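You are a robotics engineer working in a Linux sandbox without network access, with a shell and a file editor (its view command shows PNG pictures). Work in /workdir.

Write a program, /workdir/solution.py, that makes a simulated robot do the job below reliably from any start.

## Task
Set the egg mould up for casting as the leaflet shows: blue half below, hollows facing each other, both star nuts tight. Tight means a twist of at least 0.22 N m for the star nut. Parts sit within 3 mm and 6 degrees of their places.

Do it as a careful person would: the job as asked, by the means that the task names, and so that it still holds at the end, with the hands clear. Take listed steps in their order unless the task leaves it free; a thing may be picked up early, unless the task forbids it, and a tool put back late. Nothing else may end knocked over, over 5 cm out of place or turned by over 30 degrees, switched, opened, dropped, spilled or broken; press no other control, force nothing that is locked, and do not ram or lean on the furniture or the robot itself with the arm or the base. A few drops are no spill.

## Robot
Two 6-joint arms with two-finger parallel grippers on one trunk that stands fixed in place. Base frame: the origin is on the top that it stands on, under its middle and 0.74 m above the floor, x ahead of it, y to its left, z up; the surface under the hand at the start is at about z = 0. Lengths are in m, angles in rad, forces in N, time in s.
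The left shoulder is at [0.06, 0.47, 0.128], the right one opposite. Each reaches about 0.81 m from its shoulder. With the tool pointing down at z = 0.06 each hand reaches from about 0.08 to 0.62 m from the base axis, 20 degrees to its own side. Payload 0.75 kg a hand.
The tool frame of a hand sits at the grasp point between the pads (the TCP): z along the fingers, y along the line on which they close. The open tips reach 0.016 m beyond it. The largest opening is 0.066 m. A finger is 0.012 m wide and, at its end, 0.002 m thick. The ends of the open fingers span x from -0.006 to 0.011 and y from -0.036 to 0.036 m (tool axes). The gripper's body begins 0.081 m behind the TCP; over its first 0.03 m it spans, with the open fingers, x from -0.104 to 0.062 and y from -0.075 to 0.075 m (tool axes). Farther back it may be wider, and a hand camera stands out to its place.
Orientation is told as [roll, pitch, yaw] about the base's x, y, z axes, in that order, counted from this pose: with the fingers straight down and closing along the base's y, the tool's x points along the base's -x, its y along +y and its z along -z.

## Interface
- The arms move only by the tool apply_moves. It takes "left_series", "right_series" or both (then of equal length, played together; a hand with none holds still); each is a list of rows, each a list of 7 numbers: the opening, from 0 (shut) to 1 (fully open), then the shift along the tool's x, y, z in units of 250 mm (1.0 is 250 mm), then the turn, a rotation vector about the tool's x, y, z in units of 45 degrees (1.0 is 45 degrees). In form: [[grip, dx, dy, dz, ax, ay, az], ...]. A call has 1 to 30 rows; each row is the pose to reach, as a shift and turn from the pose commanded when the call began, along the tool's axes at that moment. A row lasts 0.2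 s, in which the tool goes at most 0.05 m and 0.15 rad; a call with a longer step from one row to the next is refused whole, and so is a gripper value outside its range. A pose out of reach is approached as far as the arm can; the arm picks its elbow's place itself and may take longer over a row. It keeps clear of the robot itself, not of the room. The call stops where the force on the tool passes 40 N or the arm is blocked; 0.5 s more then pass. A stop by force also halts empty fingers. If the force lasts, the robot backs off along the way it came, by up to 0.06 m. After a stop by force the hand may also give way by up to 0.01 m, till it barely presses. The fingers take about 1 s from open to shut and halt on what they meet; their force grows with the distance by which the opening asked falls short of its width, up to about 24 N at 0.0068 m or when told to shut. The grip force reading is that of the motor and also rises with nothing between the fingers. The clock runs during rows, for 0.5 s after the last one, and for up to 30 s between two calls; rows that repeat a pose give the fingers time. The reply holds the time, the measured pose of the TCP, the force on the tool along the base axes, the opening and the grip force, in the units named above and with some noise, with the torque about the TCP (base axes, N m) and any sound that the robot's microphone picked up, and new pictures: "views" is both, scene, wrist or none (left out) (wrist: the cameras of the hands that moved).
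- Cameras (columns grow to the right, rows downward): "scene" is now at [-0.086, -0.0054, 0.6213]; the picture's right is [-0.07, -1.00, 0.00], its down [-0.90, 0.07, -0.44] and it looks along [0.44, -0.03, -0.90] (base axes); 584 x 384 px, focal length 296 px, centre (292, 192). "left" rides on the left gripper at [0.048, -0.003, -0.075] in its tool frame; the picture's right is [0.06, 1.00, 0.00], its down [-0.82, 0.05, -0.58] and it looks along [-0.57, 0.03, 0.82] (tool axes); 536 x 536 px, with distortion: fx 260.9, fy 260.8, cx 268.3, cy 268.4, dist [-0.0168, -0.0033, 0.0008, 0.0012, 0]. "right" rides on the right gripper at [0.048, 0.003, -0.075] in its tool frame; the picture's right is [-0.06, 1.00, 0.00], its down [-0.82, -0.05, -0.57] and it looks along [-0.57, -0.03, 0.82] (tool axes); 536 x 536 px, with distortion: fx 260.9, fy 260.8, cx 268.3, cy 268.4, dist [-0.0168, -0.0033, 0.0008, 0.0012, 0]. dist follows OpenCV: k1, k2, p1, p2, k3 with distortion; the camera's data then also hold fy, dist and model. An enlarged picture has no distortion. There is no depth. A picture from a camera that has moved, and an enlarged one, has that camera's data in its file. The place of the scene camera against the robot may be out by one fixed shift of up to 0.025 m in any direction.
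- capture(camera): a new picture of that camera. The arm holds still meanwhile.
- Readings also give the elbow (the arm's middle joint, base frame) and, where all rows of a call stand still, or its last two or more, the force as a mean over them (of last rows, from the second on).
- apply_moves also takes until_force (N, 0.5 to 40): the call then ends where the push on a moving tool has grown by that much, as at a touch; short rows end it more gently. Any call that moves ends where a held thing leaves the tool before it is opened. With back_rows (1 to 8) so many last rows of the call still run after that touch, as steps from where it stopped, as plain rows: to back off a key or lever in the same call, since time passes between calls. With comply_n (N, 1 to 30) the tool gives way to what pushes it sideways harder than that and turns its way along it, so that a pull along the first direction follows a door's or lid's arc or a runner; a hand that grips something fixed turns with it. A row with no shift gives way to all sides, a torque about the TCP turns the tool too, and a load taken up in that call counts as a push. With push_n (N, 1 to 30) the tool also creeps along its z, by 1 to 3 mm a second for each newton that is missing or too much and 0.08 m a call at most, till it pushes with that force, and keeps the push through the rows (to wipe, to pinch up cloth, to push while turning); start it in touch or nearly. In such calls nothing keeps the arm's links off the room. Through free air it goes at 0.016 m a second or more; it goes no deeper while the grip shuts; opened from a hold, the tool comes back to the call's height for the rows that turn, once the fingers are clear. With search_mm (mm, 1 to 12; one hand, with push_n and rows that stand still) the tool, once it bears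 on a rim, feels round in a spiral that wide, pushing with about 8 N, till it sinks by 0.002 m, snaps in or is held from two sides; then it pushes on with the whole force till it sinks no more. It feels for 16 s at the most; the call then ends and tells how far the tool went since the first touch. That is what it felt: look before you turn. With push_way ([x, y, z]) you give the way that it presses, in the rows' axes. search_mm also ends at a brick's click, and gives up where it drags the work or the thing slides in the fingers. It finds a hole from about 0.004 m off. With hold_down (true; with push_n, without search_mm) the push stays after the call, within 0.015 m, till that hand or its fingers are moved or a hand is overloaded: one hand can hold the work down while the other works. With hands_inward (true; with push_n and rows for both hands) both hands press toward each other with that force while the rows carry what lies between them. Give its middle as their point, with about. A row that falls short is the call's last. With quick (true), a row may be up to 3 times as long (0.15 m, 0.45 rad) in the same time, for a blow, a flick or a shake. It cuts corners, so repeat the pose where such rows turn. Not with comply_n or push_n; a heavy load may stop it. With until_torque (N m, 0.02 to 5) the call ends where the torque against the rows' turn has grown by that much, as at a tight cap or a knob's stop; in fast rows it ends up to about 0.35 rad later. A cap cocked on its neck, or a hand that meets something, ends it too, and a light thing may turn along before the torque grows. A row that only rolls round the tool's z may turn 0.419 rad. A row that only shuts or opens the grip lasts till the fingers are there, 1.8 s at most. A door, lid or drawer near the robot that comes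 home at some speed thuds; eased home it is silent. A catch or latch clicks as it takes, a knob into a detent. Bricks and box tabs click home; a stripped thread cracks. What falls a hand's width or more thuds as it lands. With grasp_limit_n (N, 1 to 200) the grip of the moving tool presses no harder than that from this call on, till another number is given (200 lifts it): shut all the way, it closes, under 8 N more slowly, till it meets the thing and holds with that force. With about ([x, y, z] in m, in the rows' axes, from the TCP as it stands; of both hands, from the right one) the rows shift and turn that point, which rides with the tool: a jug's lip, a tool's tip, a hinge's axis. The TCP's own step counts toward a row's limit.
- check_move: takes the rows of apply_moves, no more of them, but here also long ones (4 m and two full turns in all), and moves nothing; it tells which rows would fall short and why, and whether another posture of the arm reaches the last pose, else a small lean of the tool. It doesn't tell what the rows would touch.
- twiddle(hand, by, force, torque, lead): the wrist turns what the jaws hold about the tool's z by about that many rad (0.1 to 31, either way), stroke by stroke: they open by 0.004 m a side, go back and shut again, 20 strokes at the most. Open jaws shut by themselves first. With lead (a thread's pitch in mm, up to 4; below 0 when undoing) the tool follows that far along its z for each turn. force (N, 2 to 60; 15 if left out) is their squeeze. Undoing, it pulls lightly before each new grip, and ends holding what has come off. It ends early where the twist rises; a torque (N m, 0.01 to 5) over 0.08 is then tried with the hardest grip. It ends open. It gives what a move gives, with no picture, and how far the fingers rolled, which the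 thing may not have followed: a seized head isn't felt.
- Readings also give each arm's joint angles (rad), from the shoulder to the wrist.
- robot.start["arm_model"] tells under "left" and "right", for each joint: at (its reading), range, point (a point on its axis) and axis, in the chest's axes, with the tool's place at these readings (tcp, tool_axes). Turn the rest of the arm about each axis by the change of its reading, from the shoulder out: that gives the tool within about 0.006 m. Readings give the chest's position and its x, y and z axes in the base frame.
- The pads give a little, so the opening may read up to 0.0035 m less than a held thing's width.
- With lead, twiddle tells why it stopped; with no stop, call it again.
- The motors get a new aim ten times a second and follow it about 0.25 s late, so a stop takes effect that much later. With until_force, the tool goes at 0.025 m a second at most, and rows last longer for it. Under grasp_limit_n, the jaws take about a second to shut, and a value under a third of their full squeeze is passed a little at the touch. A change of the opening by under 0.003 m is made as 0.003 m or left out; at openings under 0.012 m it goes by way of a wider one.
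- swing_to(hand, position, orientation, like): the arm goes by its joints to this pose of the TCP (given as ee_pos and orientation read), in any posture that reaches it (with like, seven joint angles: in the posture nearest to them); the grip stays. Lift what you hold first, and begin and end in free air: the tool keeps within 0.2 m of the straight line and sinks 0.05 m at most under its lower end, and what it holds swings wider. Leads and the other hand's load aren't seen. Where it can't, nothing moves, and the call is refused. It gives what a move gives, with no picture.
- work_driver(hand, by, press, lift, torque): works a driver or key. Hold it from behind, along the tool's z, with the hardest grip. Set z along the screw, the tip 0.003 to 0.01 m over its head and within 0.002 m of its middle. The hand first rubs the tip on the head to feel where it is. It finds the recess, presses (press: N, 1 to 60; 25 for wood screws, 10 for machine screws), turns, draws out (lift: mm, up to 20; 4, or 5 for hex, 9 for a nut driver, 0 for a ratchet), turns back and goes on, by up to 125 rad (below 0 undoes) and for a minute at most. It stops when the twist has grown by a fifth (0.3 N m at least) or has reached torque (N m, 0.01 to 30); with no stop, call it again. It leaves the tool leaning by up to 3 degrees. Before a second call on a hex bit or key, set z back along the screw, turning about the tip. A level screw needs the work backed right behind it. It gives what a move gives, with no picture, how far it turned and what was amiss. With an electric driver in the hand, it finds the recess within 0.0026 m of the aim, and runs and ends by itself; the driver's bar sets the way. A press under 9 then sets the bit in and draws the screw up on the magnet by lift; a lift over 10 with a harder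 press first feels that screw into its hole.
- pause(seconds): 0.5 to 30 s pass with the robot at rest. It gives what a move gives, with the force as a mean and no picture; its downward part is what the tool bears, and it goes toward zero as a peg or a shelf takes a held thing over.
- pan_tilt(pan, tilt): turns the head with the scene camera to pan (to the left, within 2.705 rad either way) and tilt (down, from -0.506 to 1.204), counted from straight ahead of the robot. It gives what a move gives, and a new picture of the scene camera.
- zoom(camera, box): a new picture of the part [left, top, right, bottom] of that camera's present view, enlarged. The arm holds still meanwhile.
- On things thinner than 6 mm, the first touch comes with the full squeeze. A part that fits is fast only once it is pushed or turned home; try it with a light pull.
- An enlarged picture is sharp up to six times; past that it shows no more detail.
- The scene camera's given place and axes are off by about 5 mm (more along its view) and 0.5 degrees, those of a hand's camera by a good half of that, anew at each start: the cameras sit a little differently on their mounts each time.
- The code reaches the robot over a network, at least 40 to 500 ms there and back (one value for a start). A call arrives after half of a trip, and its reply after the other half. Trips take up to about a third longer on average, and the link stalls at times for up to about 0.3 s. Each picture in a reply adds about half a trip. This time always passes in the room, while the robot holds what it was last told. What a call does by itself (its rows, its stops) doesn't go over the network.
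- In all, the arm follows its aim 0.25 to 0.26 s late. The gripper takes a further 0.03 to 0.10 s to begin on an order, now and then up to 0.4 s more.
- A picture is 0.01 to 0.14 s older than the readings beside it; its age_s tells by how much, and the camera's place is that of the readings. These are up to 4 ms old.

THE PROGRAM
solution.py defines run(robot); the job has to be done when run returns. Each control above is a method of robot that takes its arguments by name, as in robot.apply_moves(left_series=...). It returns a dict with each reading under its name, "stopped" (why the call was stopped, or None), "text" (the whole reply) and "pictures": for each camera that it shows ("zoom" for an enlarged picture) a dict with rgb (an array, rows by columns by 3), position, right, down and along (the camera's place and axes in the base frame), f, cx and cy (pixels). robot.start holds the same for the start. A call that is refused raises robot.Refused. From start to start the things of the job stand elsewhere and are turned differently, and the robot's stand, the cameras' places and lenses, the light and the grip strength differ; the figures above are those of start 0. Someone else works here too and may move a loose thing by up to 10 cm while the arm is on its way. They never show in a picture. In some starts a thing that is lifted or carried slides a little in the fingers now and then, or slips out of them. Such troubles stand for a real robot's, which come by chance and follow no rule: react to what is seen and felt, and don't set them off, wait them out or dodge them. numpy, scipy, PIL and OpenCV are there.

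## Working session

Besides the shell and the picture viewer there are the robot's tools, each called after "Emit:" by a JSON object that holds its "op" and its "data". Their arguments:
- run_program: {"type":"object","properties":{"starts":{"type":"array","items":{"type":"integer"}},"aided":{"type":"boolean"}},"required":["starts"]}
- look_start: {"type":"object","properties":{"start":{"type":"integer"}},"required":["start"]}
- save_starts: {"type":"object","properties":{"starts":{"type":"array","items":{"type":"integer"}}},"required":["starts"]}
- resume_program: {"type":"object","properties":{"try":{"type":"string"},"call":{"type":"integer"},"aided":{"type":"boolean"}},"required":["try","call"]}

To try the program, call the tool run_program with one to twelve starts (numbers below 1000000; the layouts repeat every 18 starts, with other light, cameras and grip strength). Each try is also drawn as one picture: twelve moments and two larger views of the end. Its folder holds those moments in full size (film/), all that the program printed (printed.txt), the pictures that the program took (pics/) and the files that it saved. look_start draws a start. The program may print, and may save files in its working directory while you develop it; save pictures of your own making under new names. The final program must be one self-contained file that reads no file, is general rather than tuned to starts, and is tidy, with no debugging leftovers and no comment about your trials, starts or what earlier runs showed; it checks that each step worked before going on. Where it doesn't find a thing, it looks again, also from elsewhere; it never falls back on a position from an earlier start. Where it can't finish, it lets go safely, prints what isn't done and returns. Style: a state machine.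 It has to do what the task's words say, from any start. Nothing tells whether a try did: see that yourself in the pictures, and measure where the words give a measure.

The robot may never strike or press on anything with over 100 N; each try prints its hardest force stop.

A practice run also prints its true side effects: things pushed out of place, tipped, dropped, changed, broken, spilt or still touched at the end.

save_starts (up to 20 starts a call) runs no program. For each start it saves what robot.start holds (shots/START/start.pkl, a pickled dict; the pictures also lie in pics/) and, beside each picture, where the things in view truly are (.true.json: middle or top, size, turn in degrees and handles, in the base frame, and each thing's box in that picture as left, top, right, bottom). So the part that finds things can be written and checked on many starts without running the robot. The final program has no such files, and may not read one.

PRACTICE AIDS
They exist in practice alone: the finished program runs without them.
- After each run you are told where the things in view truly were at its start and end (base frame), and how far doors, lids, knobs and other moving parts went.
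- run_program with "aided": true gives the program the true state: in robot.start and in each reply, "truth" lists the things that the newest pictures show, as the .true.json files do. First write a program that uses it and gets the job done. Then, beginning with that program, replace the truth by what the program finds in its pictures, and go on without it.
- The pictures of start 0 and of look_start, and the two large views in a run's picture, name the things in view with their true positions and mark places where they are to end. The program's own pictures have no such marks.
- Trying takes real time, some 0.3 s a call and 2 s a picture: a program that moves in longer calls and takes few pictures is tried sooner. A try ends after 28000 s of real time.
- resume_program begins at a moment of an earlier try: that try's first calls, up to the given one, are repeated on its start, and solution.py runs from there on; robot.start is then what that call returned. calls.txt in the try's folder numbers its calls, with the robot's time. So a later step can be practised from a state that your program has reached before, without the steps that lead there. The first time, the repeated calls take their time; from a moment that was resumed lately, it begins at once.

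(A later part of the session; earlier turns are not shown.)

```bash
cd /workdir && grep -n "^approach\|^start_nut\|^survey\|^inspect\|LOCATE\|PRINT\|^insert\|^release" runs/023_start148/log.txt | sed -n '30,75p' | cut -c1-150; awk '/^start_nut/{c++} c==1' runs/023_start148/log.txt | head -22 | sed 's/  */ /g; s/\[ /[/g' | cut -c1-130
```

```text
490:approach #269 t398 left spacer seat lean 0 [140.4 -20.9   4.5]
538:insert #286 t426
547:release #289 t432
556:inspect #293 t436
562:approach #297 t442 right spacer seat lean 0 [ 210.4 -104.9    4.5]
630:insert #322 t482
639:release #325 t488
650:inspect #329 t492
657:approach #333 t501 left star nut seat lean 0 [127.6 228.8   8.5]
672:  PRINT carry_over: the left arm was stopped: stopped in row 4 (left hand): the held thing left the tool; the commanded pose is now the measured o
676:survey #347 t524
686:    LOCATE star nut True 0.71 of 14 at [194.5 163.4   8.5] tilt 0
687:inspect #355 t531
694:approach #358 t535 left star nut seat lean 0 [194.6 163.4   8.5]
732:insert #378 t566
735:start_nut #379 t568
747:approach #383 t594 right star nut seat lean 0 [ 155.8 -151.1    8.6]
804:insert #411 t638
807:start_nut #412 t641
819:approach #416 t688 left star nut seat lean 1 [322.4 109.4  93.6]
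847:approach #428 t737 right star nut seat lean 0 [ 319.5 -127.1   96.7]
881:approach #442 t828 left star nut seat lean 0 [323.3 109.2  88.4]
911:approach #455 t869 right star nut seat lean 1 [ 319.8 -126.6   94.0]
946:approach #466 t933 left star nut seat lean 0 [322.9 108.9  88.3]
977:approach #480 t974 right star nut seat lean 2 [ 319.6 -127.6   93.3]
1011:approach #494 t1027 left star nut seat lean 1 [321.7 110.3  89.9]
1042:approach #508 t1079 right star nut seat lean 2 [ 320.0 -126.8   91.3]
1074:approach #519 t1117 left star nut seat lean 1 [321.8 109.6  88.0]
1105:approach #533 t1158 right star nut seat lean 2 [ 320.7 -126.3   90.3]
1140:approach #546 t1208 left star nut seat lean 3 [321.4 109.7  93.9]
1172:approach #558 t1269 left star nut seat lean 3 [322.3 110.5  97.6]
1204:approach #570 t1341 left star nut seat lean 1 [323.0 109.4  98.1]
1234:approach #583 t1421 left star nut seat lean 3 [320.8 109.4  97.8]
1254:  PRINT descend: the star nut is not where it was
1257:survey #594 t1439
1265:inspect #602 t1444
1273:approach #605 t1448 left star nut seat lean 3 [321.3 108.1  99.6]
1298:approach #616 t1533 left star nut seat lean 3 [320.2 109.6  97.5]
1328:approach #630 t1616 left star nut seat lean 3 [318.7 109.7  97.6]
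1357:approach #643 t1698 left star nut seat lean 2 [317.0 109.5  96.8]
1391:  PRINT withdraw: the star nut is not where it was
1394:survey #657 t1765
1402:inspect #665 t1773
1410:  PRINT the star nut is not to be seen in its place
1412:survey #668 t1777
1421:    LOCATE star nut True 0.40 of 5 at [324.5 108.7  95.6] tilt 3
start_nut #379 t568
 height 7.7
 STOPPED twiddle the grip shut on nothing
 twiddle {'hand': 'left', 'by': 12.566370614359172, 'lead': 1.25, 'torque': 0.3} {'stopped': 'the grip shut on nothing', '_contact
withdraw #381 t593
 line [0.0 0.0 35.0][0.0 0.0 0.0] left [-0.4 -0.1 4.0][-0.3 -0.2 0.2]
 v106 base ok s0.99 n82 u0.9 [-0.2 -0.2 -0.6][0.2 0.2 -0.0]
 v106 clamp plate ok s0.90 n148 u0.9 [-0.3 0.2 0.2][-0.1 0.1 -0.1]
 v106 jacket ok s0.94 n33 u3.9 [2.0 -0.1 -0.1][-0.0 0.1 -0.1]
 v106 jacket ok s0.70 n77 u2.1 [-0.4 -0.1 -0.2][0.0 -0.5 -0.1]
 JUMP from s0.63
 v106 star nut ok s0.69 n69 u1.6 [-1.0 1.0 -6.1][0.6 0.1 1.3]
approach #383 t594 right star nut seat lean 0 [155.8 -151.1 8.6]
 anchor True 5 [-4.9 2.6 1.6][-0.2 0.0 -0.8]
 v107 star nut ok s0.74 n87 u0.8 [0.1 1.1 0.5][0.1 -0.4 -0.2]
 v107 core pin ok s0.59 n91 u2.0 [-0.9 0.3 -1.7][0.7 0.2 0.9]
descend #387 t606
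 line [-0.2 0.1 -22.4][0.5 -0.1 0.2] left [0.1 -1.1 0.0][0.1 -0.0 0.1]
 v108 star nut ok s0.81 n86 u1.0 [0.2 0.1 1.1][0.0 0.2 0.1]
 v108 core pin ok s0.58 n80 u1.7 [-0.1 -0.7 -1.6][0.5 0.1 0.2]
 line [0.4 -1.2 -23.5][0.5 0.3 0.1] left [1.2 -0.9 -1.2][-0.2 -0.2 -0.1]
 v109 star nut ok s0.77 n85 u0.8 [0.2 0.1 0.7][0.0 0.2 0.2]
```

View /workdir/runs/023_start148/film.png

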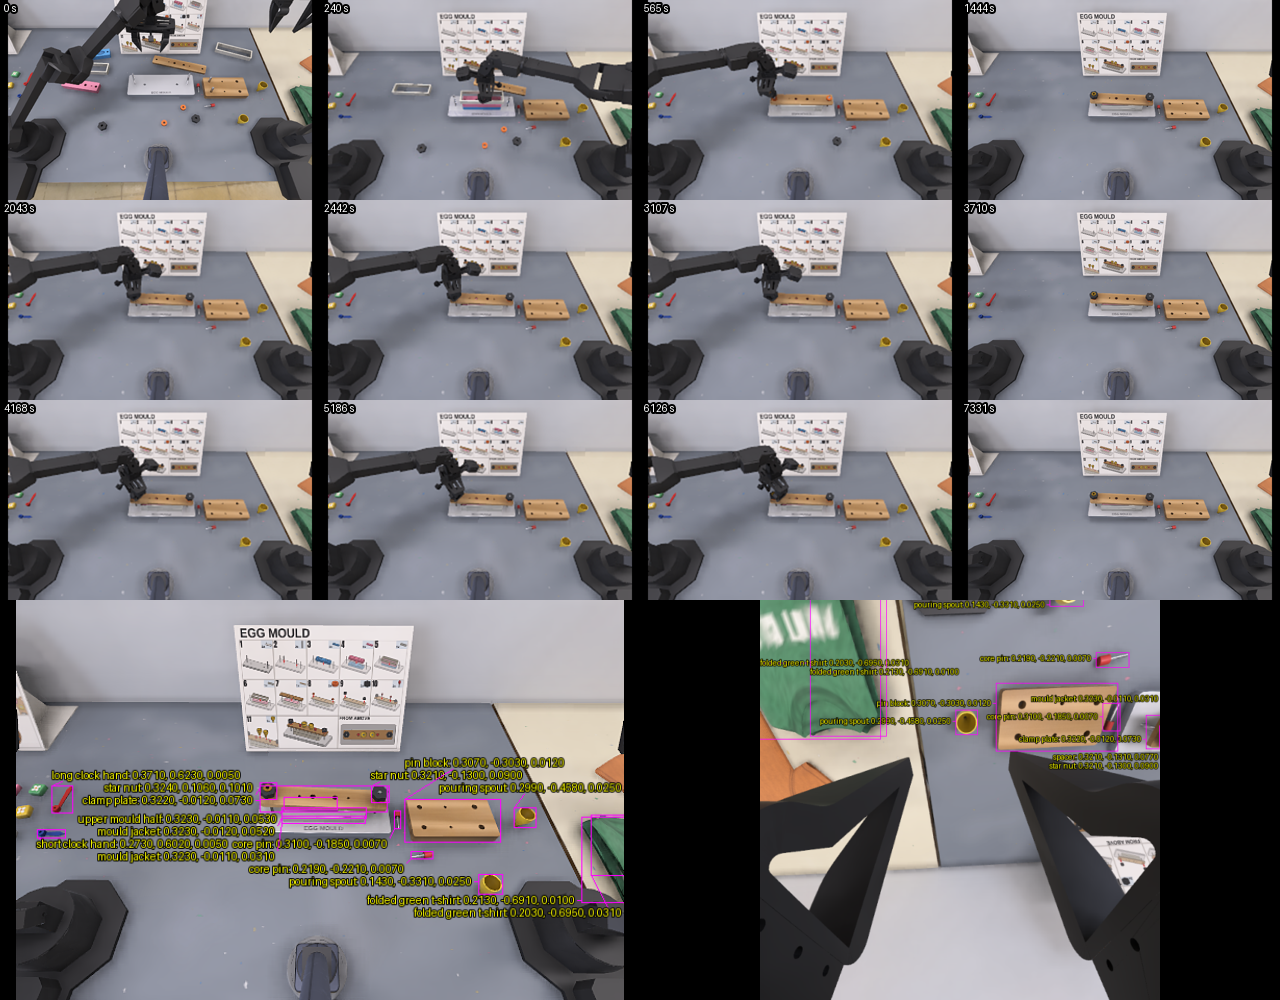

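```bash
cd /workdir && ls && wc -l src/*.py && cat src/j_job.py
```

```text
__pycache__
dev
pics
runs
shots
solution.py
src
start0
tmp
    82 src/a_head.py
   167 src/b_shapes.py
   203 src/c_fit.py
    60 src/d_kin.py
   117 src/e_parts.py
   140 src/f_belief.py
   204 src/g_arm.py
   403 src/h_bench.py
   193 src/i_plan.py
   494 src/j_job.py
  2063 total


# ---------------------------------------------------------------- the job

PITCH = 1.25 * MM
TIGHT = 0.3                             # N m, with a margin over the 0.22 asked for
ENGAGED = 4.5 * MM                      # a part that has gone so far into its seat has found it
PATIENCE = 30                           # troubles before the job is given up
MOVED = doubt(10, 0.2, 0.2, 6)          # how far a loose thing is sought round its place
AMISS = doubt(4, 4, 4, 4)               # and one that has been put down
TURNED = doubt(0.2, 0.4, 0.2, 6)        # the slack in the pose of a nut on its stud
SETTLED = doubt(0.3, 0.1, 0.1, 0.1)     # in that of a part that others have been put on
LEANING = lever(-UP * GUIDE.height / 2, 0) @ doubt(0.3, 0.1, 2, 0) @ lever(-UP * GUIDE.height / 2, 0).T
PROBES = np.array([0, 1.8, -1.8, 3.6, -3.6]) * MM      # where a core pin is tried, along the camera's line of sight
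LOOKOUTS = [np.array([x, y, 0]) for x in (0.08, 0.27, 0.46) for y in (-0.45, -0.15, 0.15, 0.45)]


class Seat:
    """Where a part belongs, in mm along the base and above its underside.

    entry: the height of the part's underside at which it begins to engage; play: how far off it may be there;
    host: the part whose place decides where exactly that is.
    """

    def __init__(self, kind, x, z, entry, play, host=BASE):
        self.kind, self.host, self.thing = kind, host, None
        self.offset, self.depth, self.play = np.array([x, 0, z]) * MM, (entry - z) * MM, play * MM
        self.stops = 0      # how many times in a row a nut here has stood the full twist

    def done(self):
        return self.thing is not None and (self.kind is not NUT or self.stops >= 2)


def leaflet_steps():
    """The seats in the leaflet's order; those of one step may be filled either way round."""
    def pair(kind, x, *more):
        return [Seat(kind, side * x, *more) for side in (-1, 1)]

    return [pair(GUIDE, 74, 8, 20, 1.5), [Seat(BLUE, 0, 20, 60, 1.3)], [Seat(PINK, 0, 42, 60, 1.3)],
            [Seat(JACKET, 0, 20, 64, 0.9, PINK)], [Seat(JACKET, 0, 41, 64, 0.9, PINK)], [Seat(PLATE, 0, 64, 98, 1.3)],
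            pair(SPACER, 118, 74, 98, 1.5), pair(NUT, 118, 83, 98, 1.2), pair(CORE, 53, 44, 74, 1.3, PLATE),
            pair(SPOUT, 24, 58, 74, 1.0, PLATE)]


class Job:
    """The state machine. Each state does one thing, checks it, and returns the next state."""

    def __init__(self, robot):
        self.robot, self.bench = robot, Bench(robot)
        self.planner, self.steps = Planner(self.bench), leaflet_steps()
        self.arm = self.thing = self.stance = self.seat = self.site = self.lookouts = None
        self.troubles = self.rounds = self.tries = 0
        self.inspected, self.aside = False, np.zeros(3)

    def run(self):
        state = self.survey
        while state:
            try:
                state = state()
            except (Trouble, self.robot.Refused, ValueError, cv2.error) as trouble:
                print(f"{state.__name__}: {trouble}")
                self.troubles += 1
                if state == self.leave:
                    state = self.report
                else:
                    state = self.recover if self.troubles < PATIENCE + 3 else self.leave

    # -- seats and what is in them

    def open_step(self):
        return next((step for step in self.steps if not all(seat.done() for seat in step)), [])

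    def exposed(self):
        """The filled seats whose parts nothing holds down."""
        filled = [[seat for seat in step if seat.thing] for step in self.steps if any(seat.thing for seat in step)]
        return [seat for step in filled for seat in step if step is filled[-1] or seat.kind is CORE]

    def seat_pose(self, seat):
        host, = self.bench.all(seat.host)
        along = host.pose if host.pose[:3, 0] @ self.bench.base.pose[:3, 0] > 0 else host.pose @ flat(0, 0, np.pi)
        return along @ pose(seat.offset - (host.seat.offset if host.seat else 0))

    def seat_site(self, thing, seat):
        return Site(self.planner, thing, self.seat_pose(seat), seat.depth + 20 * MM)

    def in_place(self, thing, seat):
        """Whether the thing sits in the seat; a nut does so anywhere on its stud."""
        T = inv(self.seat_pose(seat)) @ thing.place()
        off = carry(T, thing.kind.middle) - thing.kind.middle
        if thing.kind is NUT:
            return norm(off[:2]) < 5 * MM and off[2] < seat.depth
        ends = carry(T, thing.kind.feet)
        return (norm(off[:2]) < 2.5 * MM and np.ptp(ends[:, 1]) < 5 * MM and np.abs(ends[:, 2]).max() < 3 * MM
                and T[2, 2] > np.cos(5.5 * DEG))

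    def take_stock(self):
        """Counts a part as seated if it is seen in its place, however it got there, and as loose if it is not."""
        for seat in self.exposed():
            if not self.in_place(seat.thing, seat):
                print(f"the {seat.kind.name} is not in its place")
                self.bench.unseat(seat.thing)
        for seat in self.open_step():
            for thing in self.bench.all(seat.kind):
                if thing.found and not (thing.seat or thing.arm or seat.thing) and self.in_place(thing, seat):
                    self.bench.lay_down(thing, thing.pose, seat)

    # -- the thing in hand

    def goal(self):
        """Where the held thing is to be put."""
        return (self.seat_pose(self.seat) if self.seat else self.site.pose) @ self.stance.turn

    def tool_for(self, rise):
        """The tool's pose that has the held thing that much above its goal."""
        T = self.goal()
        if self.seat and self.thing.kind.soft:
            T = nudge(T, self.pin_lean() * np.clip(rise / self.seat.depth, 0, 1))
        return shifted(T @ inv(self.thing.pose), UP * rise + self.aside)

    def pin_lean(self):
        """The nudge that takes a mould half from over its seat to over the tops of the guide pins."""
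        pins, top = self.steps[0], UP * GUIDE.height
        a, b = (carry(seat.thing.pose, top) - carry(self.seat_pose(seat), top) for seat in pins)
        return np.r_[(a + b)[:2] / 2, 0, 0, 0, (b - a) @ self.bench.base.pose[:3, 1] / norm(pins[1].offset - pins[0].offset)]

    def grip_pose(self, rise=0.0):
        return shifted(self.thing.pose @ self.stance.turn @ self.stance.grip.tool, UP * rise)

    def height(self):
        """How far the part's underside is above its seat, at its highest."""
        return carry(inv(self.seat_pose(self.seat)) @ self.thing.place(), self.thing.kind.feet)[:, 2].max()

    def holding(self):
        return -4.5 * MM < self.arm.opening - self.stance.grip.width < 5 * MM

    def check_hold(self):
        if not self.holding():
            raise Trouble(f"the {self.thing.kind.name} is not between the fingers")

    # -- moves that several states share

    def travel(self, arm, T, then=None):
        """Takes the tool through free air to T, if the robot agrees to that and to the pose that is to follow."""
        path = self.planner.way(arm, arm.joints(T))
        if then is not None and not arm.can_follow(path + [arm.joints(then)]):
            self.planner.shunned.append((arm, then, 5.0))
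            return False
        arm.play(path)
        return True

    def park(self, *arms):
        for arm in arms:
            home = pose((0.26, 0.48 * np.sign(arm.chain.shoulder[1]), 0.3), DOWN)
            if norm(arm.read[:3, 3] - home[:3, 3]) > 0.03:
                self.travel(arm, home)

    def take_turn(self, arm):
        self.arm = arm
        self.park(*(other for other in self.bench.arms if other is not arm))

    def lift(self, arm, height):
        """Goes straight up, as far as the arm reaches."""
        tops = [shifted(arm.tool(), UP * height * share) for share in (1, 0.7, 0.4)]
        for top in [T for T in tops if arm.chain.room(arm.joints(T)) > 0][:1]:
            arm.line(top, 0.015)

    def sink(self, height, limit, feel=True):
        """Presses the part down towards that height over its seat; true if it gets below the limit."""
        self.arm.line(self.tool_for(height), 0.004, press=True)
        if 0 < self.height() - limit < 2.5 * MM:
            self.arm.line(self.tool_for(height - 4 * MM), 0.004, press=True)
        self.check_hold()
        if self.height() > limit and feel:
            self.feel_for_seat()
        return self.height() <= limit

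    def feel_for_seat(self):
        """Feeling round may drag the base along; a part that has engaged shows where the base has got to."""
        bench = self.bench

        def offset():
            return gap(self.thing.place(), self.goal()) * (1, 1, 0, 0, 0, self.thing.kind.folds == 2)

        self.arm.feel_in()
        self.check_hold()
        bench.loosen(bench.base, doubt(1 + norm(offset()[:3]) / MM / 2, 0, 0, 0.5 + abs(offset()[5]) / DEG / 2))
        bench.look(self.arm)
        if self.height() < self.seat.depth - ENGAGED:
            bench.shove(bench.base, nudge(self.goal(), offset()) @ inv(self.goal()))

    def watch(self, slack=None, jump=None):
        """Looks at the thing with the hand's camera; it has to be there."""
        thing = self.thing
        if thing not in self.bench.look(self.arm, thing, slack, jump):
            if not thing.seat:
                self.bench.doubt_sighting(thing)
            raise Trouble(f"the {thing.kind.name} is not where it was")

    def twist(self, turns):
        """Turns the nut on by so many turns; true if it got tight before."""
        arm, nut = self.arm, self.thing
        reply = arm.take(self.robot.twiddle(hand=arm.hand, by=float(2 * np.pi * turns), lead=PITCH / MM, torque=TIGHT))
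        arm.lose_aim()
        arm.width = min(arm.opening, FULL_OPENING)
        nut.pose = shifted(nut.pose, -UP * PITCH * reply["fingers rolled"] / (2 * np.pi))
        self.bench.loosen(self.bench.base, doubt(2, 0, 0, 1))
        return "torque" in (reply["stopped"] or "")

    # -- states: finding out what is to be done next

    def survey(self):
        self.park(*self.bench.arms)
        self.bench.survey(self.bench.head_eye(np.pad(GRID[::20, ::20].reshape(-1, 2), ((0, 0), (0, 1))), 8 / 3))
        return self.inspect if self.exposed() and self.bench.base.found else self.choose

    def inspect(self):
        """Looks closely at the mould from the head."""
        bench = self.bench
        self.park(*bench.arms)
        eye, exposed = bench.mould_eye(), self.exposed()
        for thing in bench.riders(bench.base):
            slack = LEANING if thing.kind is GUIDE else SETTLED
            if thing.seat not in exposed:
                bench.observe(eye, thing, slack)
                continue
            if thing.kind is not NUT and not self.in_place(thing, thing.seat):      # judged afresh by this camera
                bench.lay_down(thing, self.seat_pose(thing.seat), thing.seat)
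            if not bench.observe(eye, thing, slack, AMISS, least=0.35):
                print(f"the {thing.kind.name} is not to be seen in its place")
                bench.lose(thing)
        self.inspected = True
        return self.choose

    def search(self):
        """Looks again with the head, then with the hands from place to place, nearest to where the thing was first."""
        if self.lookouts is None:
            self.lookouts = sorted(LOOKOUTS, key=lambda point: -norm(point - self.thing.middle()))
            return self.survey
        if not self.lookouts:
            self.lookouts, self.bench.mirages = None, []
            self.troubles += PATIENCE // 2 - 1
            raise Trouble(f"no {self.thing.kind.name} is to be found")
        lookout = self.planner.lookout(self.lookouts.pop())
        if lookout:
            arm, T = lookout
            self.take_turn(arm)
            arm.width = FULL_OPENING
            if self.travel(arm, T, T):
                self.bench.scan(arm)
        return self.choose

    def choose(self):
        bench = self.bench
        if self.arm and self.arm.load:
            return self.reroute
        self.take_stock()
        step = self.open_step()
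        if not step:
            return self.report if self.inspected else self.inspect
        if self.troubles >= PATIENCE or self.rounds >= 100:
            return self.leave
        seats, things = [seat for seat in step if not seat.thing], [t for t in bench.all(step[0].kind) if not t.seat]
        if not bench.base.found or seats and not any(thing.found for thing in things):
            self.thing = things[0] if bench.base.found else bench.base
            return self.search
        self.lookouts, self.tries = None, 0
        if seats:
            self.choose_part([thing for thing in things if thing.found], seats)
        else:
            self.choose_nut(step)
        return self.approach

    def choose_part(self, things, seats):
        routes = {}
        for thing in things:
            start = self.planner.start(thing)
            for seat in seats:
                site = self.seat_site(thing, seat)
                routes[thing, seat] = (*self.planner.route(start, site), site)

        def total(pair):
            rest = [route[0] for (thing, seat), route in routes.items() if thing is not pair[0] and seat is not pair[1]]
            return routes[pair][0] + 0.99 * min(min(rest, default=0), 20)

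        self.thing, seat = min(routes, key=total)
        cost, stance, self.site, site = routes[self.thing, seat]
        if not np.isfinite(cost):
            self.bench.doubt_sighting(self.thing)
            raise Trouble(f"no hand gets the {self.thing.kind.name} to its place")
        self.stance, self.seat = stance, seat if self.site is site else None

    def choose_nut(self, seats):
        """The nuts come down by turns, since one alone would lever the plate up at its other end."""
        self.seat = max(seats, key=lambda seat: (not seat.stops, seat is not self.seat, -seat.stops))
        self.thing = self.seat.thing
        site = Site(self.planner, self.thing, self.thing.pose)
        self.stance = min((site.stance(arm, NUT.grips[0]) for arm in self.bench.arms), key=lambda s: s.cost)
        if self.stance.arm is None:
            raise Trouble("no hand gets to the star nut")

    def reroute(self):
        """Finds anew where the held thing can go: into a seat while there are tries left, else onto the table."""
        thing, grip, planner = self.thing, self.stance.grip, self.planner
        self.tries += 2
        hopeful = grip.final and self.tries <= 6 and self.troubles < PATIENCE and self.bench.base.found
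        as_held = pose(R=DOWN) @ thing.pose
        as_held = shifted(as_held, -UP * carry(as_held, thing.kind.points)[:, 2].min())
        for options in ([(seat, self.seat_site(thing, seat)) for seat in self.open_step()
                         if hopeful and seat.kind is thing.kind and not seat.thing],
                        [(None, spot) for spot in planner.spots(thing)],
                        [(None, spot) for spot in planner.spots_for(thing, as_held)]):
            costs = [site.best(self.arm, grip, inv(thing.pose)).cost for _, site in options]
            if np.isfinite(costs).any():
                self.seat, self.site = options[np.argmin(costs)]
                return self.carry_over
        return self.leave

    # -- states: taking a thing

    def approach(self):
        arm, thing = self.stance.arm, self.thing
        self.take_turn(arm)
        self.rounds, self.inspected, arm.width = self.rounds + 1, False, self.stance.width
        if not self.travel(arm, self.grip_pose(RISE), self.grip_pose()):
            return self.choose
        planned = thing.middle()
        self.watch(*((TURNED, AMISS) if thing.seat else (doubt(2, 0.2, 0.2, 2), MOVED)))
        return self.descend if norm(thing.middle() - planned) < 20 * MM else self.choose

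    def descend(self):
        arm = self.arm
        tips = [(0.004, side * arm.width / 2, TIP) for side in (-1, 1)]
        jump = None if self.thing.seat else MOVED
        arm.line(self.grip_pose(24 * MM))
        self.watch(None, jump)
        arm.settle(self.grip_pose(22 * MM), tips, 1.5 * MM, 4 * MM)
        arm.line(self.grip_pose(), 0.01)
        self.watch(None, jump)
        if max(arm.miss(self.grip_pose(), tips)) > 6 * MM:
            raise Trouble(f"the fingers did not get round the {self.thing.kind.name}")
        arm.settle(self.grip_pose(), tips, (0.6 if self.thing.seat else 1.0) * MM, 1.2 * MM, 3)
        return self.screw if self.thing.seat else self.grasp

    def grasp(self):
        arm, thing = self.arm, self.thing
        arm.fingers(0)
        self.check_hold()
        self.bench.take_up(arm, thing, thing.pose @ self.stance.turn, self.stance.grip)
        step = self.planner.sidestep(arm)
        if step.any():
            arm.line(shifted(arm.tool(), step), 0.005)
        self.lift(arm, RISE - step[2])
        self.check_hold()
        self.bench.look(arm)
        return self.carry_over

    def carry_over(self):
        stance = self.site.best(self.arm, self.stance.grip, inv(self.thing.pose))
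        if stance.arm is None:
            return self.reroute
        self.stance, self.aside = stance, np.zeros(3)
        if not self.travel(self.arm, self.tool_for(self.site.rise), self.tool_for(0)):
            return self.carry_over
        return self.sight if self.seat else self.put_down

    # -- states: putting it down

    def put_down(self):
        self.bench.look(self.arm)
        self.arm.line(self.tool_for(8 * MM))
        self.check_hold()
        self.arm.line(self.tool_for(-3 * MM), 0.004)
        return self.release

    def sight(self):
        """Finds the base with the hand's camera; where the held thing hides it, from a little to either side."""
        base = self.bench.base
        for aside in (-40, 40) if self.thing.kind is PLATE else (0, -40, 40):
            if aside:
                self.arm.line(shifted(self.tool_for(self.site.rise), base.pose[:3, 1] * np.sign(base.pose[0, 1]) * aside * MM))
            self.check_hold()
            if any(thing.seat or thing is base for thing in self.bench.look(self.arm)):
                return self.align
        raise Trouble("the base is not in sight")

    def align(self):
        arm, seat = self.arm, self.seat
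        for rise in (10 * MM, 5 * MM, 4 * MM, 4 * MM, 4 * MM):
            T, feet = self.tool_for(seat.depth + rise), carry(self.thing.pose, self.thing.kind.feet)
            sideways, height = arm.miss(T, feet)
            if rise < 5 * MM and sideways < 0.6 * seat.play and height < 2.5 * MM:
                break
            arm.line(T)
            arm.settle(T, feet, 0.6 * seat.play, 2 * MM, 3)
            self.check_hold()
            self.bench.look(arm)
            if seat.kind is PLATE:      # it hides the studs from the hand's camera
                self.bench.observe(self.bench.mould_eye([arm]), self.thing)
        return self.insert

    def insert(self):
        """Presses the part a little way in. A core pin or the plate may swing in the fingers if it feels for its seat."""
        seat = self.seat
        self.tries += 1
        feel = self.tries > 2 if seat.kind is PLATE else seat.kind is not CORE
        if not self.sink(seat.depth - 8 * MM, seat.depth - ENGAGED, feel):
            return self.back_off
        return self.start_nut if seat.kind is NUT else self.push_home

    def push_home(self):
        """Presses on, and at last past the seat; a part that seems to follow that far has given in the fingers."""
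        if self.height() > 13 * MM:
            height = max(self.height() - 16 * MM, 3 * MM)
            return self.push_home if self.sink(height, height + 5 * MM) else self.back_off
        limit = 3 * MM + 0.5 * DEG * self.thing.kind.feet.max()        # the hand tilts a little as it presses
        return self.release if self.sink(-7 * MM, limit) and self.height() > -5.5 * MM else self.back_off

    def back_off(self):
        arm, kind = self.arm, self.thing.kind
        for share in (0.7, 1.0):
            self.bench.look(arm)
            arm.line(self.tool_for(share * self.site.rise), 0.01)
        if self.tries >= len(PROBES):
            raise Trouble(f"the {kind.name} does not go in")
        if kind is CORE:
            self.aside = unit((self.thing.place() - arm.tool() @ arm.mount)[:3, 3] * (1, 1, 0)) * PROBES[self.tries]
        return self.inspect if kind.soft else self.sight

    def start_nut(self):
        self.arm.play([self.arm.q])
        self.bench.lay_down(self.thing, shifted(self.goal(), UP * self.height()), self.seat)
        self.twist(2.0)
        return self.withdraw

    def screw(self):
        tight = self.twist(np.clip((self.height() - 0.6 * MM) / PITCH, 0.8, 2.4))
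        self.seat.stops = self.seat.stops + 1 if tight else 0
        return self.withdraw

    def release(self):
        self.arm.play([self.arm.q])
        self.arm.fingers(self.stance.width)
        self.bench.lay_down(self.thing, self.goal(), self.seat)
        return self.withdraw

    def withdraw(self):
        self.lift(self.arm, 35 * MM)
        if not (self.seat or self.thing.kind.can_rest(self.thing.pose)):
            self.bench.lose(self.thing)
            return self.survey
        turning = self.seat and self.thing.kind is NUT
        self.watch(TURNED if turning else None, AMISS)
        return self.inspect if self.seat and not turning else self.choose

    # -- states: after trouble, and at the end

    def recover(self):
        """Makes sure what is in the hand, frees it from its surroundings, and has the table looked over."""
        arm, thing = self.arm, self.thing
        if self.stance and self.stance.arm:
            self.planner.shunned.append((self.stance.arm, self.stance.tool, 1.5))
        if arm and arm.load:
            arm.fingers(0)
            if not self.holding():
                self.bench.lose(thing)
                if self.seat:
                    thing.hints.append((self.seat_pose(self.seat), doubt(1.5, 3, 2, 2)))
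        if arm and not arm.load and arm.width < MM and arm.opening > 3 * MM:
            arm.fingers(arm.opening + 14 * MM)
        if arm and arm.read[2, 3] < 0.2:
            self.lift(arm, 55 * MM)
        return self.survey

    def leave(self):
        """Gives up: lowers what is still held onto what is under it, lets go, and gets out of the way."""
        arm = self.arm
        if arm and arm.load:
            arm.line(shifted(arm.tool(), -UP * self.bench.fall(arm.load)), 0.01)
            arm.fingers(FULL_OPENING)
            self.bench.lose(arm.load)
            self.lift(arm, RISE)
        self.park(*self.bench.arms)
        return self.report

    def report(self):
        left = [seat for step in self.steps for seat in step if not seat.done()]
        for seat in left:
            print(f"Not done: a {seat.kind.name} is not {'tight' if seat.thing else 'in its place'}.")
        if not left:
            print("The mould is set up.")


def run(robot):
    Job(robot).run()
```

```bash
cd /workdir && cat src/a_head.py src/e_parts.py src/f_belief.py
```

```text
import cv2
import numpy as np
from scipy.optimize import linprog
from scipy.spatial import ConvexHull
from scipy.spatial.transform import Rotation

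MM = 0.001
DEG = np.pi / 180
HANDS = ("left", "right")
DOWN = np.diag([-1.0, 1.0, -1.0])       # tool axes with the fingers straight down
UP = np.array([0.0, 0.0, 1.0])


# ---------------------------------------------------------------- poses (4 x 4)

def rot(vec):
    return cv2.Rodrigues(np.asarray(vec, float))[0]


def rotvec(R):
    return Rotation.from_matrix(R).as_rotvec()


def pose(p=(0, 0, 0), R=None):
    T = np.eye(4)
    T[:3, 3] = p
    if R is not None:
        T[:3, :3] = R
    return T


def flat(x, y, yaw=0.0, z=0.0):
    return pose((x, y, z), rot((0, 0, yaw)))


def inv(T):
    return pose(-T[:3, :3].T @ T[:3, 3], T[:3, :3].T)


def carry(T, pts):
    return np.asarray(pts) @ T[:3, :3].T + T[:3, 3]


def nudge(T, d):
    """T shifted by d[:3] and turned about its own origin by d[3:], in the outer axes."""
    return pose(T[:3, 3] + d[:3], rot(d[3:]) @ T[:3, :3])


def gap(A, B):
    """The nudge that takes B to A."""
    return np.r_[A[:3, 3] - B[:3, 3], rotvec(A[:3, :3] @ B[:3, :3].T)]


def shifted(T, d):
    return pose(T[:3, 3] + d, T[:3, :3])


def heading(T):
    return np.arctan2(T[1, 0], T[0, 0])


def wrap(a, period=2 * np.pi):
    return (a + period / 2) % period - period / 2


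def norm(v):
    return np.linalg.norm(v, axis=-1)


def unit(v):
    return v / np.maximum(norm(v), 1e-12)[..., None]


def spread(*sigmas):
    return np.diag(np.square(sigmas))


def lattice(low, high, step=15):
    """Points that fill a box, which is given in mm."""
    sides = [np.linspace(a, b, int(np.ceil((b - a) / step)) + 1) for a, b in zip(low, high)]
    return np.stack(np.meshgrid(*sides), -1).reshape(-1, 3) * MM


# ---------------------------------------------------------------- the parts of the set (sizes in mm)

ORIGIN = np.eye(4)
TIP = 16 * MM           # from the TCP to the finger ends
FULL_OPENING = 66 * MM


def lying(height, middle, slope=0.0):
    """A turned part on its side along x, its top towards +x, with a point of its axis over the origin."""
    return pose((0, 0, height * MM), rot((0, np.pi / 2 - slope * DEG, 0))) @ pose((0, 0, -middle * MM))


def is_standing(T):
    return abs(T[2, 2]) > 0.99


def is_propped(T):
    """Whether a part can only lie so while it leans on something."""
    return abs(T[2, 2]) > 0.4 and not is_standing(T)


class Grip:
    """A way to hold a part: the tool's pose in the part's axes, leaning about the line of closing."""

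    def __init__(self, width, pinch, depth, lean, along=0, offset=3.0, cost=0.0, final=True, roll=0):
        R = rot((roll * DEG, 0, 0)) @ rot((0, lean * DEG, 0)) @ DOWN
        self.width, self.cost, self.final = width * MM, cost, final
        self.pinch = np.array([offset * MM, 0, TIP - depth * MM])
        self.tool = pose(np.array([along, 0, pinch]) * MM - R @ self.pinch, R)


def grips(width, pinch, room, leans, fallen=False, **more):
    """Grips at several leans, each as deep as the room under the pinch lets the finger ends go."""
    tilts = [abs(90 * fallen - abs(lean)) * DEG for lean in leans]
    return [Grip(width, pinch, min(8.0, (room - 5 * np.sin(t)) / np.cos(t)), lean, **more) for lean, t in zip(leans, tilts)]


def bar_grips(width, pinch, room):
    return [g for along in (0, -20, 20) for g in grips(width, pinch, room, LEANS, along=along, cost=abs(along) / 15)]


class Kind:
    """A sort of thing. Its origin is the middle of its underside as it sits in the set, its length along x.

    colour: brightness, red over blue and green over both, as logarithms against the table, and their tolerances.
    rests: the ways it can lie on the table. folds: how many turns about z look alike, 0 for all.
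    face: the solid that shows the colour.
    """

    def __init__(self, name, solids, colour=None, grips=(), rests=(ORIGIN,), folds=2, face=None, soft=False):
        self.name, self.colour, self.grips, self.rests, self.folds = name, colour, grips, rests, folds
        self.body, self.face, self.soft = [(solid, ORIGIN) for solid in solids], face or solids[0], soft
        self.low, self.high = np.min([s.low for s in solids], 0), np.max([s.high for s in solids], 0)
        self.height, self.middle = self.high[2], (self.low + self.high) / 2
        self.radius = norm(self.high - self.middle)
        self.points = np.vstack([s.points for s in solids])
        self.feet = np.array([(x * (folds == 2), 0, 0) for x in (self.low[0], self.high[0])])   # what has to be in place
        self.turns = np.array([flat(0, 0, a) for a in np.linspace(0, 2 * np.pi, folds or 24, endpoint=False)])

    def distance(self, p):
        return np.min([solid.distance(p) for solid, _ in self.body], 0)

    def can_rest(self, T):
        return any(abs(rest[2, 2] - T[2, 2]) < 0.05 and not is_propped(rest) for rest in self.rests)


def both(*holes):
    return [(side * x, 0, diameter) for x, diameter in holes for side in (-1, 1)]


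def egg(side):
    c, s = circle(28).T
    return np.c_[side * (38.9 + 20.8 * c), 14.7 * s * (1 - 0.135 * c)]


LEANS = (0, -10, 10, -20, 20, -30, 30)
WOOD = (0.0, 0.65, 0.08), (0.3, 0.2, 0.1)
STUD = [(3.85, 20), (3.85, 96), (2.9, 98)]

BASE = Kind("base", [Slab(300, 110, 20, 8.4, both((74, 11)), feet=2.4)]
            + [Lathe(STUD, at=(x, 0), rings=[2]) for x in (-118, 118)],
            ((0.38, 0.06, 0.0), (0.16, 0.12, 0.08)))
BLOCK = Kind("pin block", [Slab(190, 100, 24, 6, [(x, y, d) for x, d in ((-68, 11), (-8, 6.5), (60, 12.3)) for y in (-27, 27)])],
             WOOD, folds=1)
GUIDE = Kind("guide pin", [Lathe([(3.7, 0), (5, 2.5), (5, 49.5), (3.7, 52)], rings=[0, 3])], None,
             grips(10, 42, 20, (0, -10, -20, -30)) + grips(10, 38, 4, (-55, -45, -35), True) + grips(10, 26, 4, (-90, 90), True, final=False),
             [lying(5, 26)], folds=0)
BLUE = Kind("blue half", [Slab(170, 44, 22, 3.6, both((74, 10.4)), marks=[egg(-1), egg(1)])],
            ((0.1, -0.65, 0.11), (0.35, 0.25, 0.15)), bar_grips(44, 11, 8), soft=True)
PINK = Kind("pink half", [Slab(170, 44, 22, 3.6, both((74, 10.4), (53, 5.4), (24, 11.4)))],
            ((0.2, 0.33, -0.27), (0.35, 0.22, 0.13)), bar_grips(44, 11, 8), soft=True)
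JACKET = Kind("jacket", [Slab(183, 57, 21, 4.4, window=(171, 45))], ((0.42, 0.12, 0.02), (0.2, 0.17, 0.08)),
              bar_grips(57, 11, 8))
PLATE = Kind("clamp plate", [Slab(270, 50, 10, 7.1, both((118, 8.7), (53, 5.4), (24, 11.6)))], WOOD,
             bar_grips(50, 5, 3.5) + grips(50, 7.5, 3, LEANS, cost=3.0, final=False))
SPACER = Kind("spacer", [Lathe([(12, 0), (12, 9)], [(4.5, 0), (4.5, 9)])], ((-0.05, 1.2, 0.03), (0.3, 0.35, 0.14)),
              grips(24, 4.5, 3, LEANS), folds=0)
NUT = Kind("star nut", [Lathe([(16.4, 3.7), (16.4, 17)], [(4.35, 3.7), (4.35, 17)], lobes=1.24),
                        Lathe([(9, 0), (9, 3.7)], [(4.35, 0), (4.35, 3.7)], rings=[])], ((-0.8, 0.03, 0.0), (0.42, 0.2, 0.1)),
           grips(31, 10.5, 7, [0], offset=0.0) + grips(31, 10.5, 7, LEANS[1:], final=False), folds=6)
CORE = Kind("core pin", [Lathe([(7, 30), (7, 44.8), (5.8, 46)], rings=[0, 2]), Lathe([(1.6, 0), (2.5, 2), (2.5, 30)], rings=[0])],
            ((-0.35, 1.05, -0.45), (0.45, 0.45, 0.18)),
            grips(14, 38, 5.5, (-55, -45, -35), True)       # from the other side, its head would hide its tip from the camera
            + grips(14, 38, 5.5, (45, -90, 90, -75, 75, -105, 105, -135, 135), True, final=False)
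            + [Grip(46, 23, 3.4, 0, cost=1.5, final=False, roll=roll) for roll in (-90, 90)],
            [lying(7, 38), lying(33, 38, 60), lying(22, 38, 35), lying(10, 38, -32), lying(8, 38, -90)], folds=0)
SPOUT = Kind("spout", [Lathe([(4.8, 0), (5.5, 1), (5.5, 16), (9, 16.01), (9, 19), (17, 36), (17, 50)],
                             [(3.5, 0), (3.5, 16), (7, 19), (15, 36), (15, 50)], rings=[0, 6])],
             ([(-0.5, 1.6, 0.6), (0.05, 1.1, 0.36)], [(0.8, 0.6, 0.25), (0.4, 0.4, 0.16)]),
             grips(34, 43, 6, LEANS + (-40, 40)) + grips(34, 43, 8, (-72, 72), True, final=False)
             + [Grip(34, 42, 4, lean, final=False) for lean in (-126, 126)],
             [ORIGIN, lying(16.2, 36, 18), lying(14, 36, -90)], folds=0)
LEAFLET = Kind("leaflet", [Wire([[(-0.21, -0.019, 0.001), (0.21, -0.019, 0.001)]]
                                + [[(x, -0.019, 0), (x, 0.009, 0.05)] for x in (-0.21, 0.21)])],
               ((0.5, 0.08, 0.0), (0.22, 0.18, 0.08)), folds=1, face=Slab(420, 16, 1, 1))
LEAFLET_STAND = Hull([(x, y, z) for x in (-0.21, 0.21) for y, z in ((-0.019, 0), (0.127, 0.266), (0.27, 0))])

# ---------------------------------------------------------------- what is known, and how well

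def lever(start, end):
    """Turns a nudge about one point into the same motion about another."""
    J = np.eye(6)
    J[:3, 3:] = np.cross(np.eye(3), end - start).T
    return J


def axes(R):
    return np.kron(np.eye(2), R)


def doubt(across, up, tilt, spin):
    """A pose's covariance from deviations in mm and degrees."""
    return spread(across * MM, across * MM, up * MM, tilt * DEG, tilt * DEG, spin * DEG)


class Belief:
    """One Kalman filter over the poses of all things and the errors of the arms and the head."""

    def __init__(self):
        self.items, self.cov = [], np.zeros((0, 0))

    def add(self, item):
        item.rows = slice(len(self.cov), len(self.cov) + 6)
        self.items.append(item)
        self.cov = np.pad(self.cov, (0, 6))
        return item

    def matrix(self, links):
        H = np.zeros((6, len(self.cov)))
        for item, J in links:
            H[:, item.rows] += J
        return H

    def derive(self, item, T, cov, links=()):
        """Gives the item a new pose whose error follows the linked items', with cov on top."""
        H = self.matrix(links)
        cross = H @ self.cov
        self.cov[item.rows], self.cov[:, item.rows] = cross, cross.T
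        self.cov[item.rows, item.rows] = cross @ H.T + cov
        item.pose = T

    def loosen(self, item, cov, riders=()):
        """The item may have moved by cov, and the riders with it."""
        G = np.zeros((len(self.cov), 6))
        for other in (item, *riders):
            G[other.rows] = lever(item.pose[:3, 3], other.pose[:3, 3])
        self.cov += G @ cov @ G.T

    def variance(self, links):
        H = self.matrix(links)
        return H @ self.cov @ H.T

    def absorb(self, links, noise, fit):
        H = self.matrix(links)
        cross = self.cov @ H.T
        gain = cross @ np.linalg.inv(np.eye(6) + fit.information @ (H @ cross + noise))
        step = gain @ (fit.information + fit.stiffness) @ gap(fit.pose, fit.guess)
        self.cov -= gain @ fit.information @ cross.T
        self.cov = (self.cov + self.cov.T) / 2
        for item in self.items:
            item.pose = nudge(item.pose, step[item.rows])


class Error:
    """How far a true pose is from the one reported."""

    def __init__(self, belief, cov):
        belief.derive(belief.add(self), ORIGIN, cov)

    def value(self):
        return gap(self.pose, ORIGIN)


class Thing:
    """Its pose is in the base frame, or in the tool's axes while an arm holds it."""

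    def __init__(self, belief, kind):
        self.kind, self.arm, self.seat, self.found = kind, None, None, False
        self.hints = []     # poses to try first when it is lost
        belief.derive(belief.add(self), ORIGIN, np.zeros((6, 6)))

    def place(self):
        return self.arm.tool() @ self.pose if self.arm else self.pose

    def body(self):
        """Its solids; a rubber one is as much narrower as the fingers squeeze it."""
        squeeze = self.arm.opening / (2 * self.kind.high[1]) if self.arm and self.kind.soft else 1
        return [(solid, np.diag([1, min(1, squeeze), 1, 1])) for solid, _ in self.kind.body]

    def middle(self):
        return carry(self.place(), self.kind.middle)

    def about_middle(self, cov, T=None):
        """A covariance meant for the thing's middle, as one for its origin; a round thing gets no spin."""
        T = self.pose if T is None else T
        J = lever(carry(T, self.kind.middle), T[:3, 3])
        if not self.kind.folds:
            J[3:, 3:] -= np.outer(T[:3, 2], T[:3, 2])
        return J @ cov @ J.T


class Eye:
    """A picture, the place it was taken from, and the errors that this place depends on."""

    def __init__(self, view, read, errors, arm=None, blockers=()):
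        self.view, self.read, self.errors, self.pivot = view, read, errors, read[:3, 3]
        self.arm, self.blockers = arm, list(blockers)

    def place(self):
        return nudge(self.read, sum(error.value() for error in self.errors)) @ (self.arm.mount if self.arm else ORIGIN)

    def sight(self, thing):
        """The thing's pose in the camera's axes, and how it moves with the belief's items."""
        if thing.arm is self.arm is not None:
            back = inv(self.arm.mount)
            return back @ thing.pose, [(thing, axes(back[:3, :3]))]
        back, T = inv(self.place()), thing.place()
        turn = axes(back[:3, :3])
        links = [(thing, turn)]
        if thing.arm:
            tool = thing.arm.tool()
            links = [(thing, turn @ axes(tool[:3, :3]))]
            links += [(e, turn @ lever(tool[:3, 3], T[:3, 3])) for e in (thing.arm.fixed, thing.arm.local)]
        return back @ T, links + [(e, -turn @ lever(self.pivot, T[:3, 3])) for e in self.errors]

    def in_front(self, thing, T, others):
        """The solids that may hide a thing whose pose in the camera's axes is T."""
        centre, found = carry(T, thing.kind.middle), list(self.blockers)
        for other in others:
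            if other is not thing and other.found:
                B = self.sight(other)[0]
                c = carry(B, other.kind.middle)
                nearest = centre * np.clip(c @ centre / (centre @ centre), 0, 1)
                if norm(c - nearest) < other.kind.radius + thing.kind.radius:
                    found += [(solid, B, (1.5 if other.arm else -0.3) * MM) for solid, _ in other.kind.body]
        return found
```

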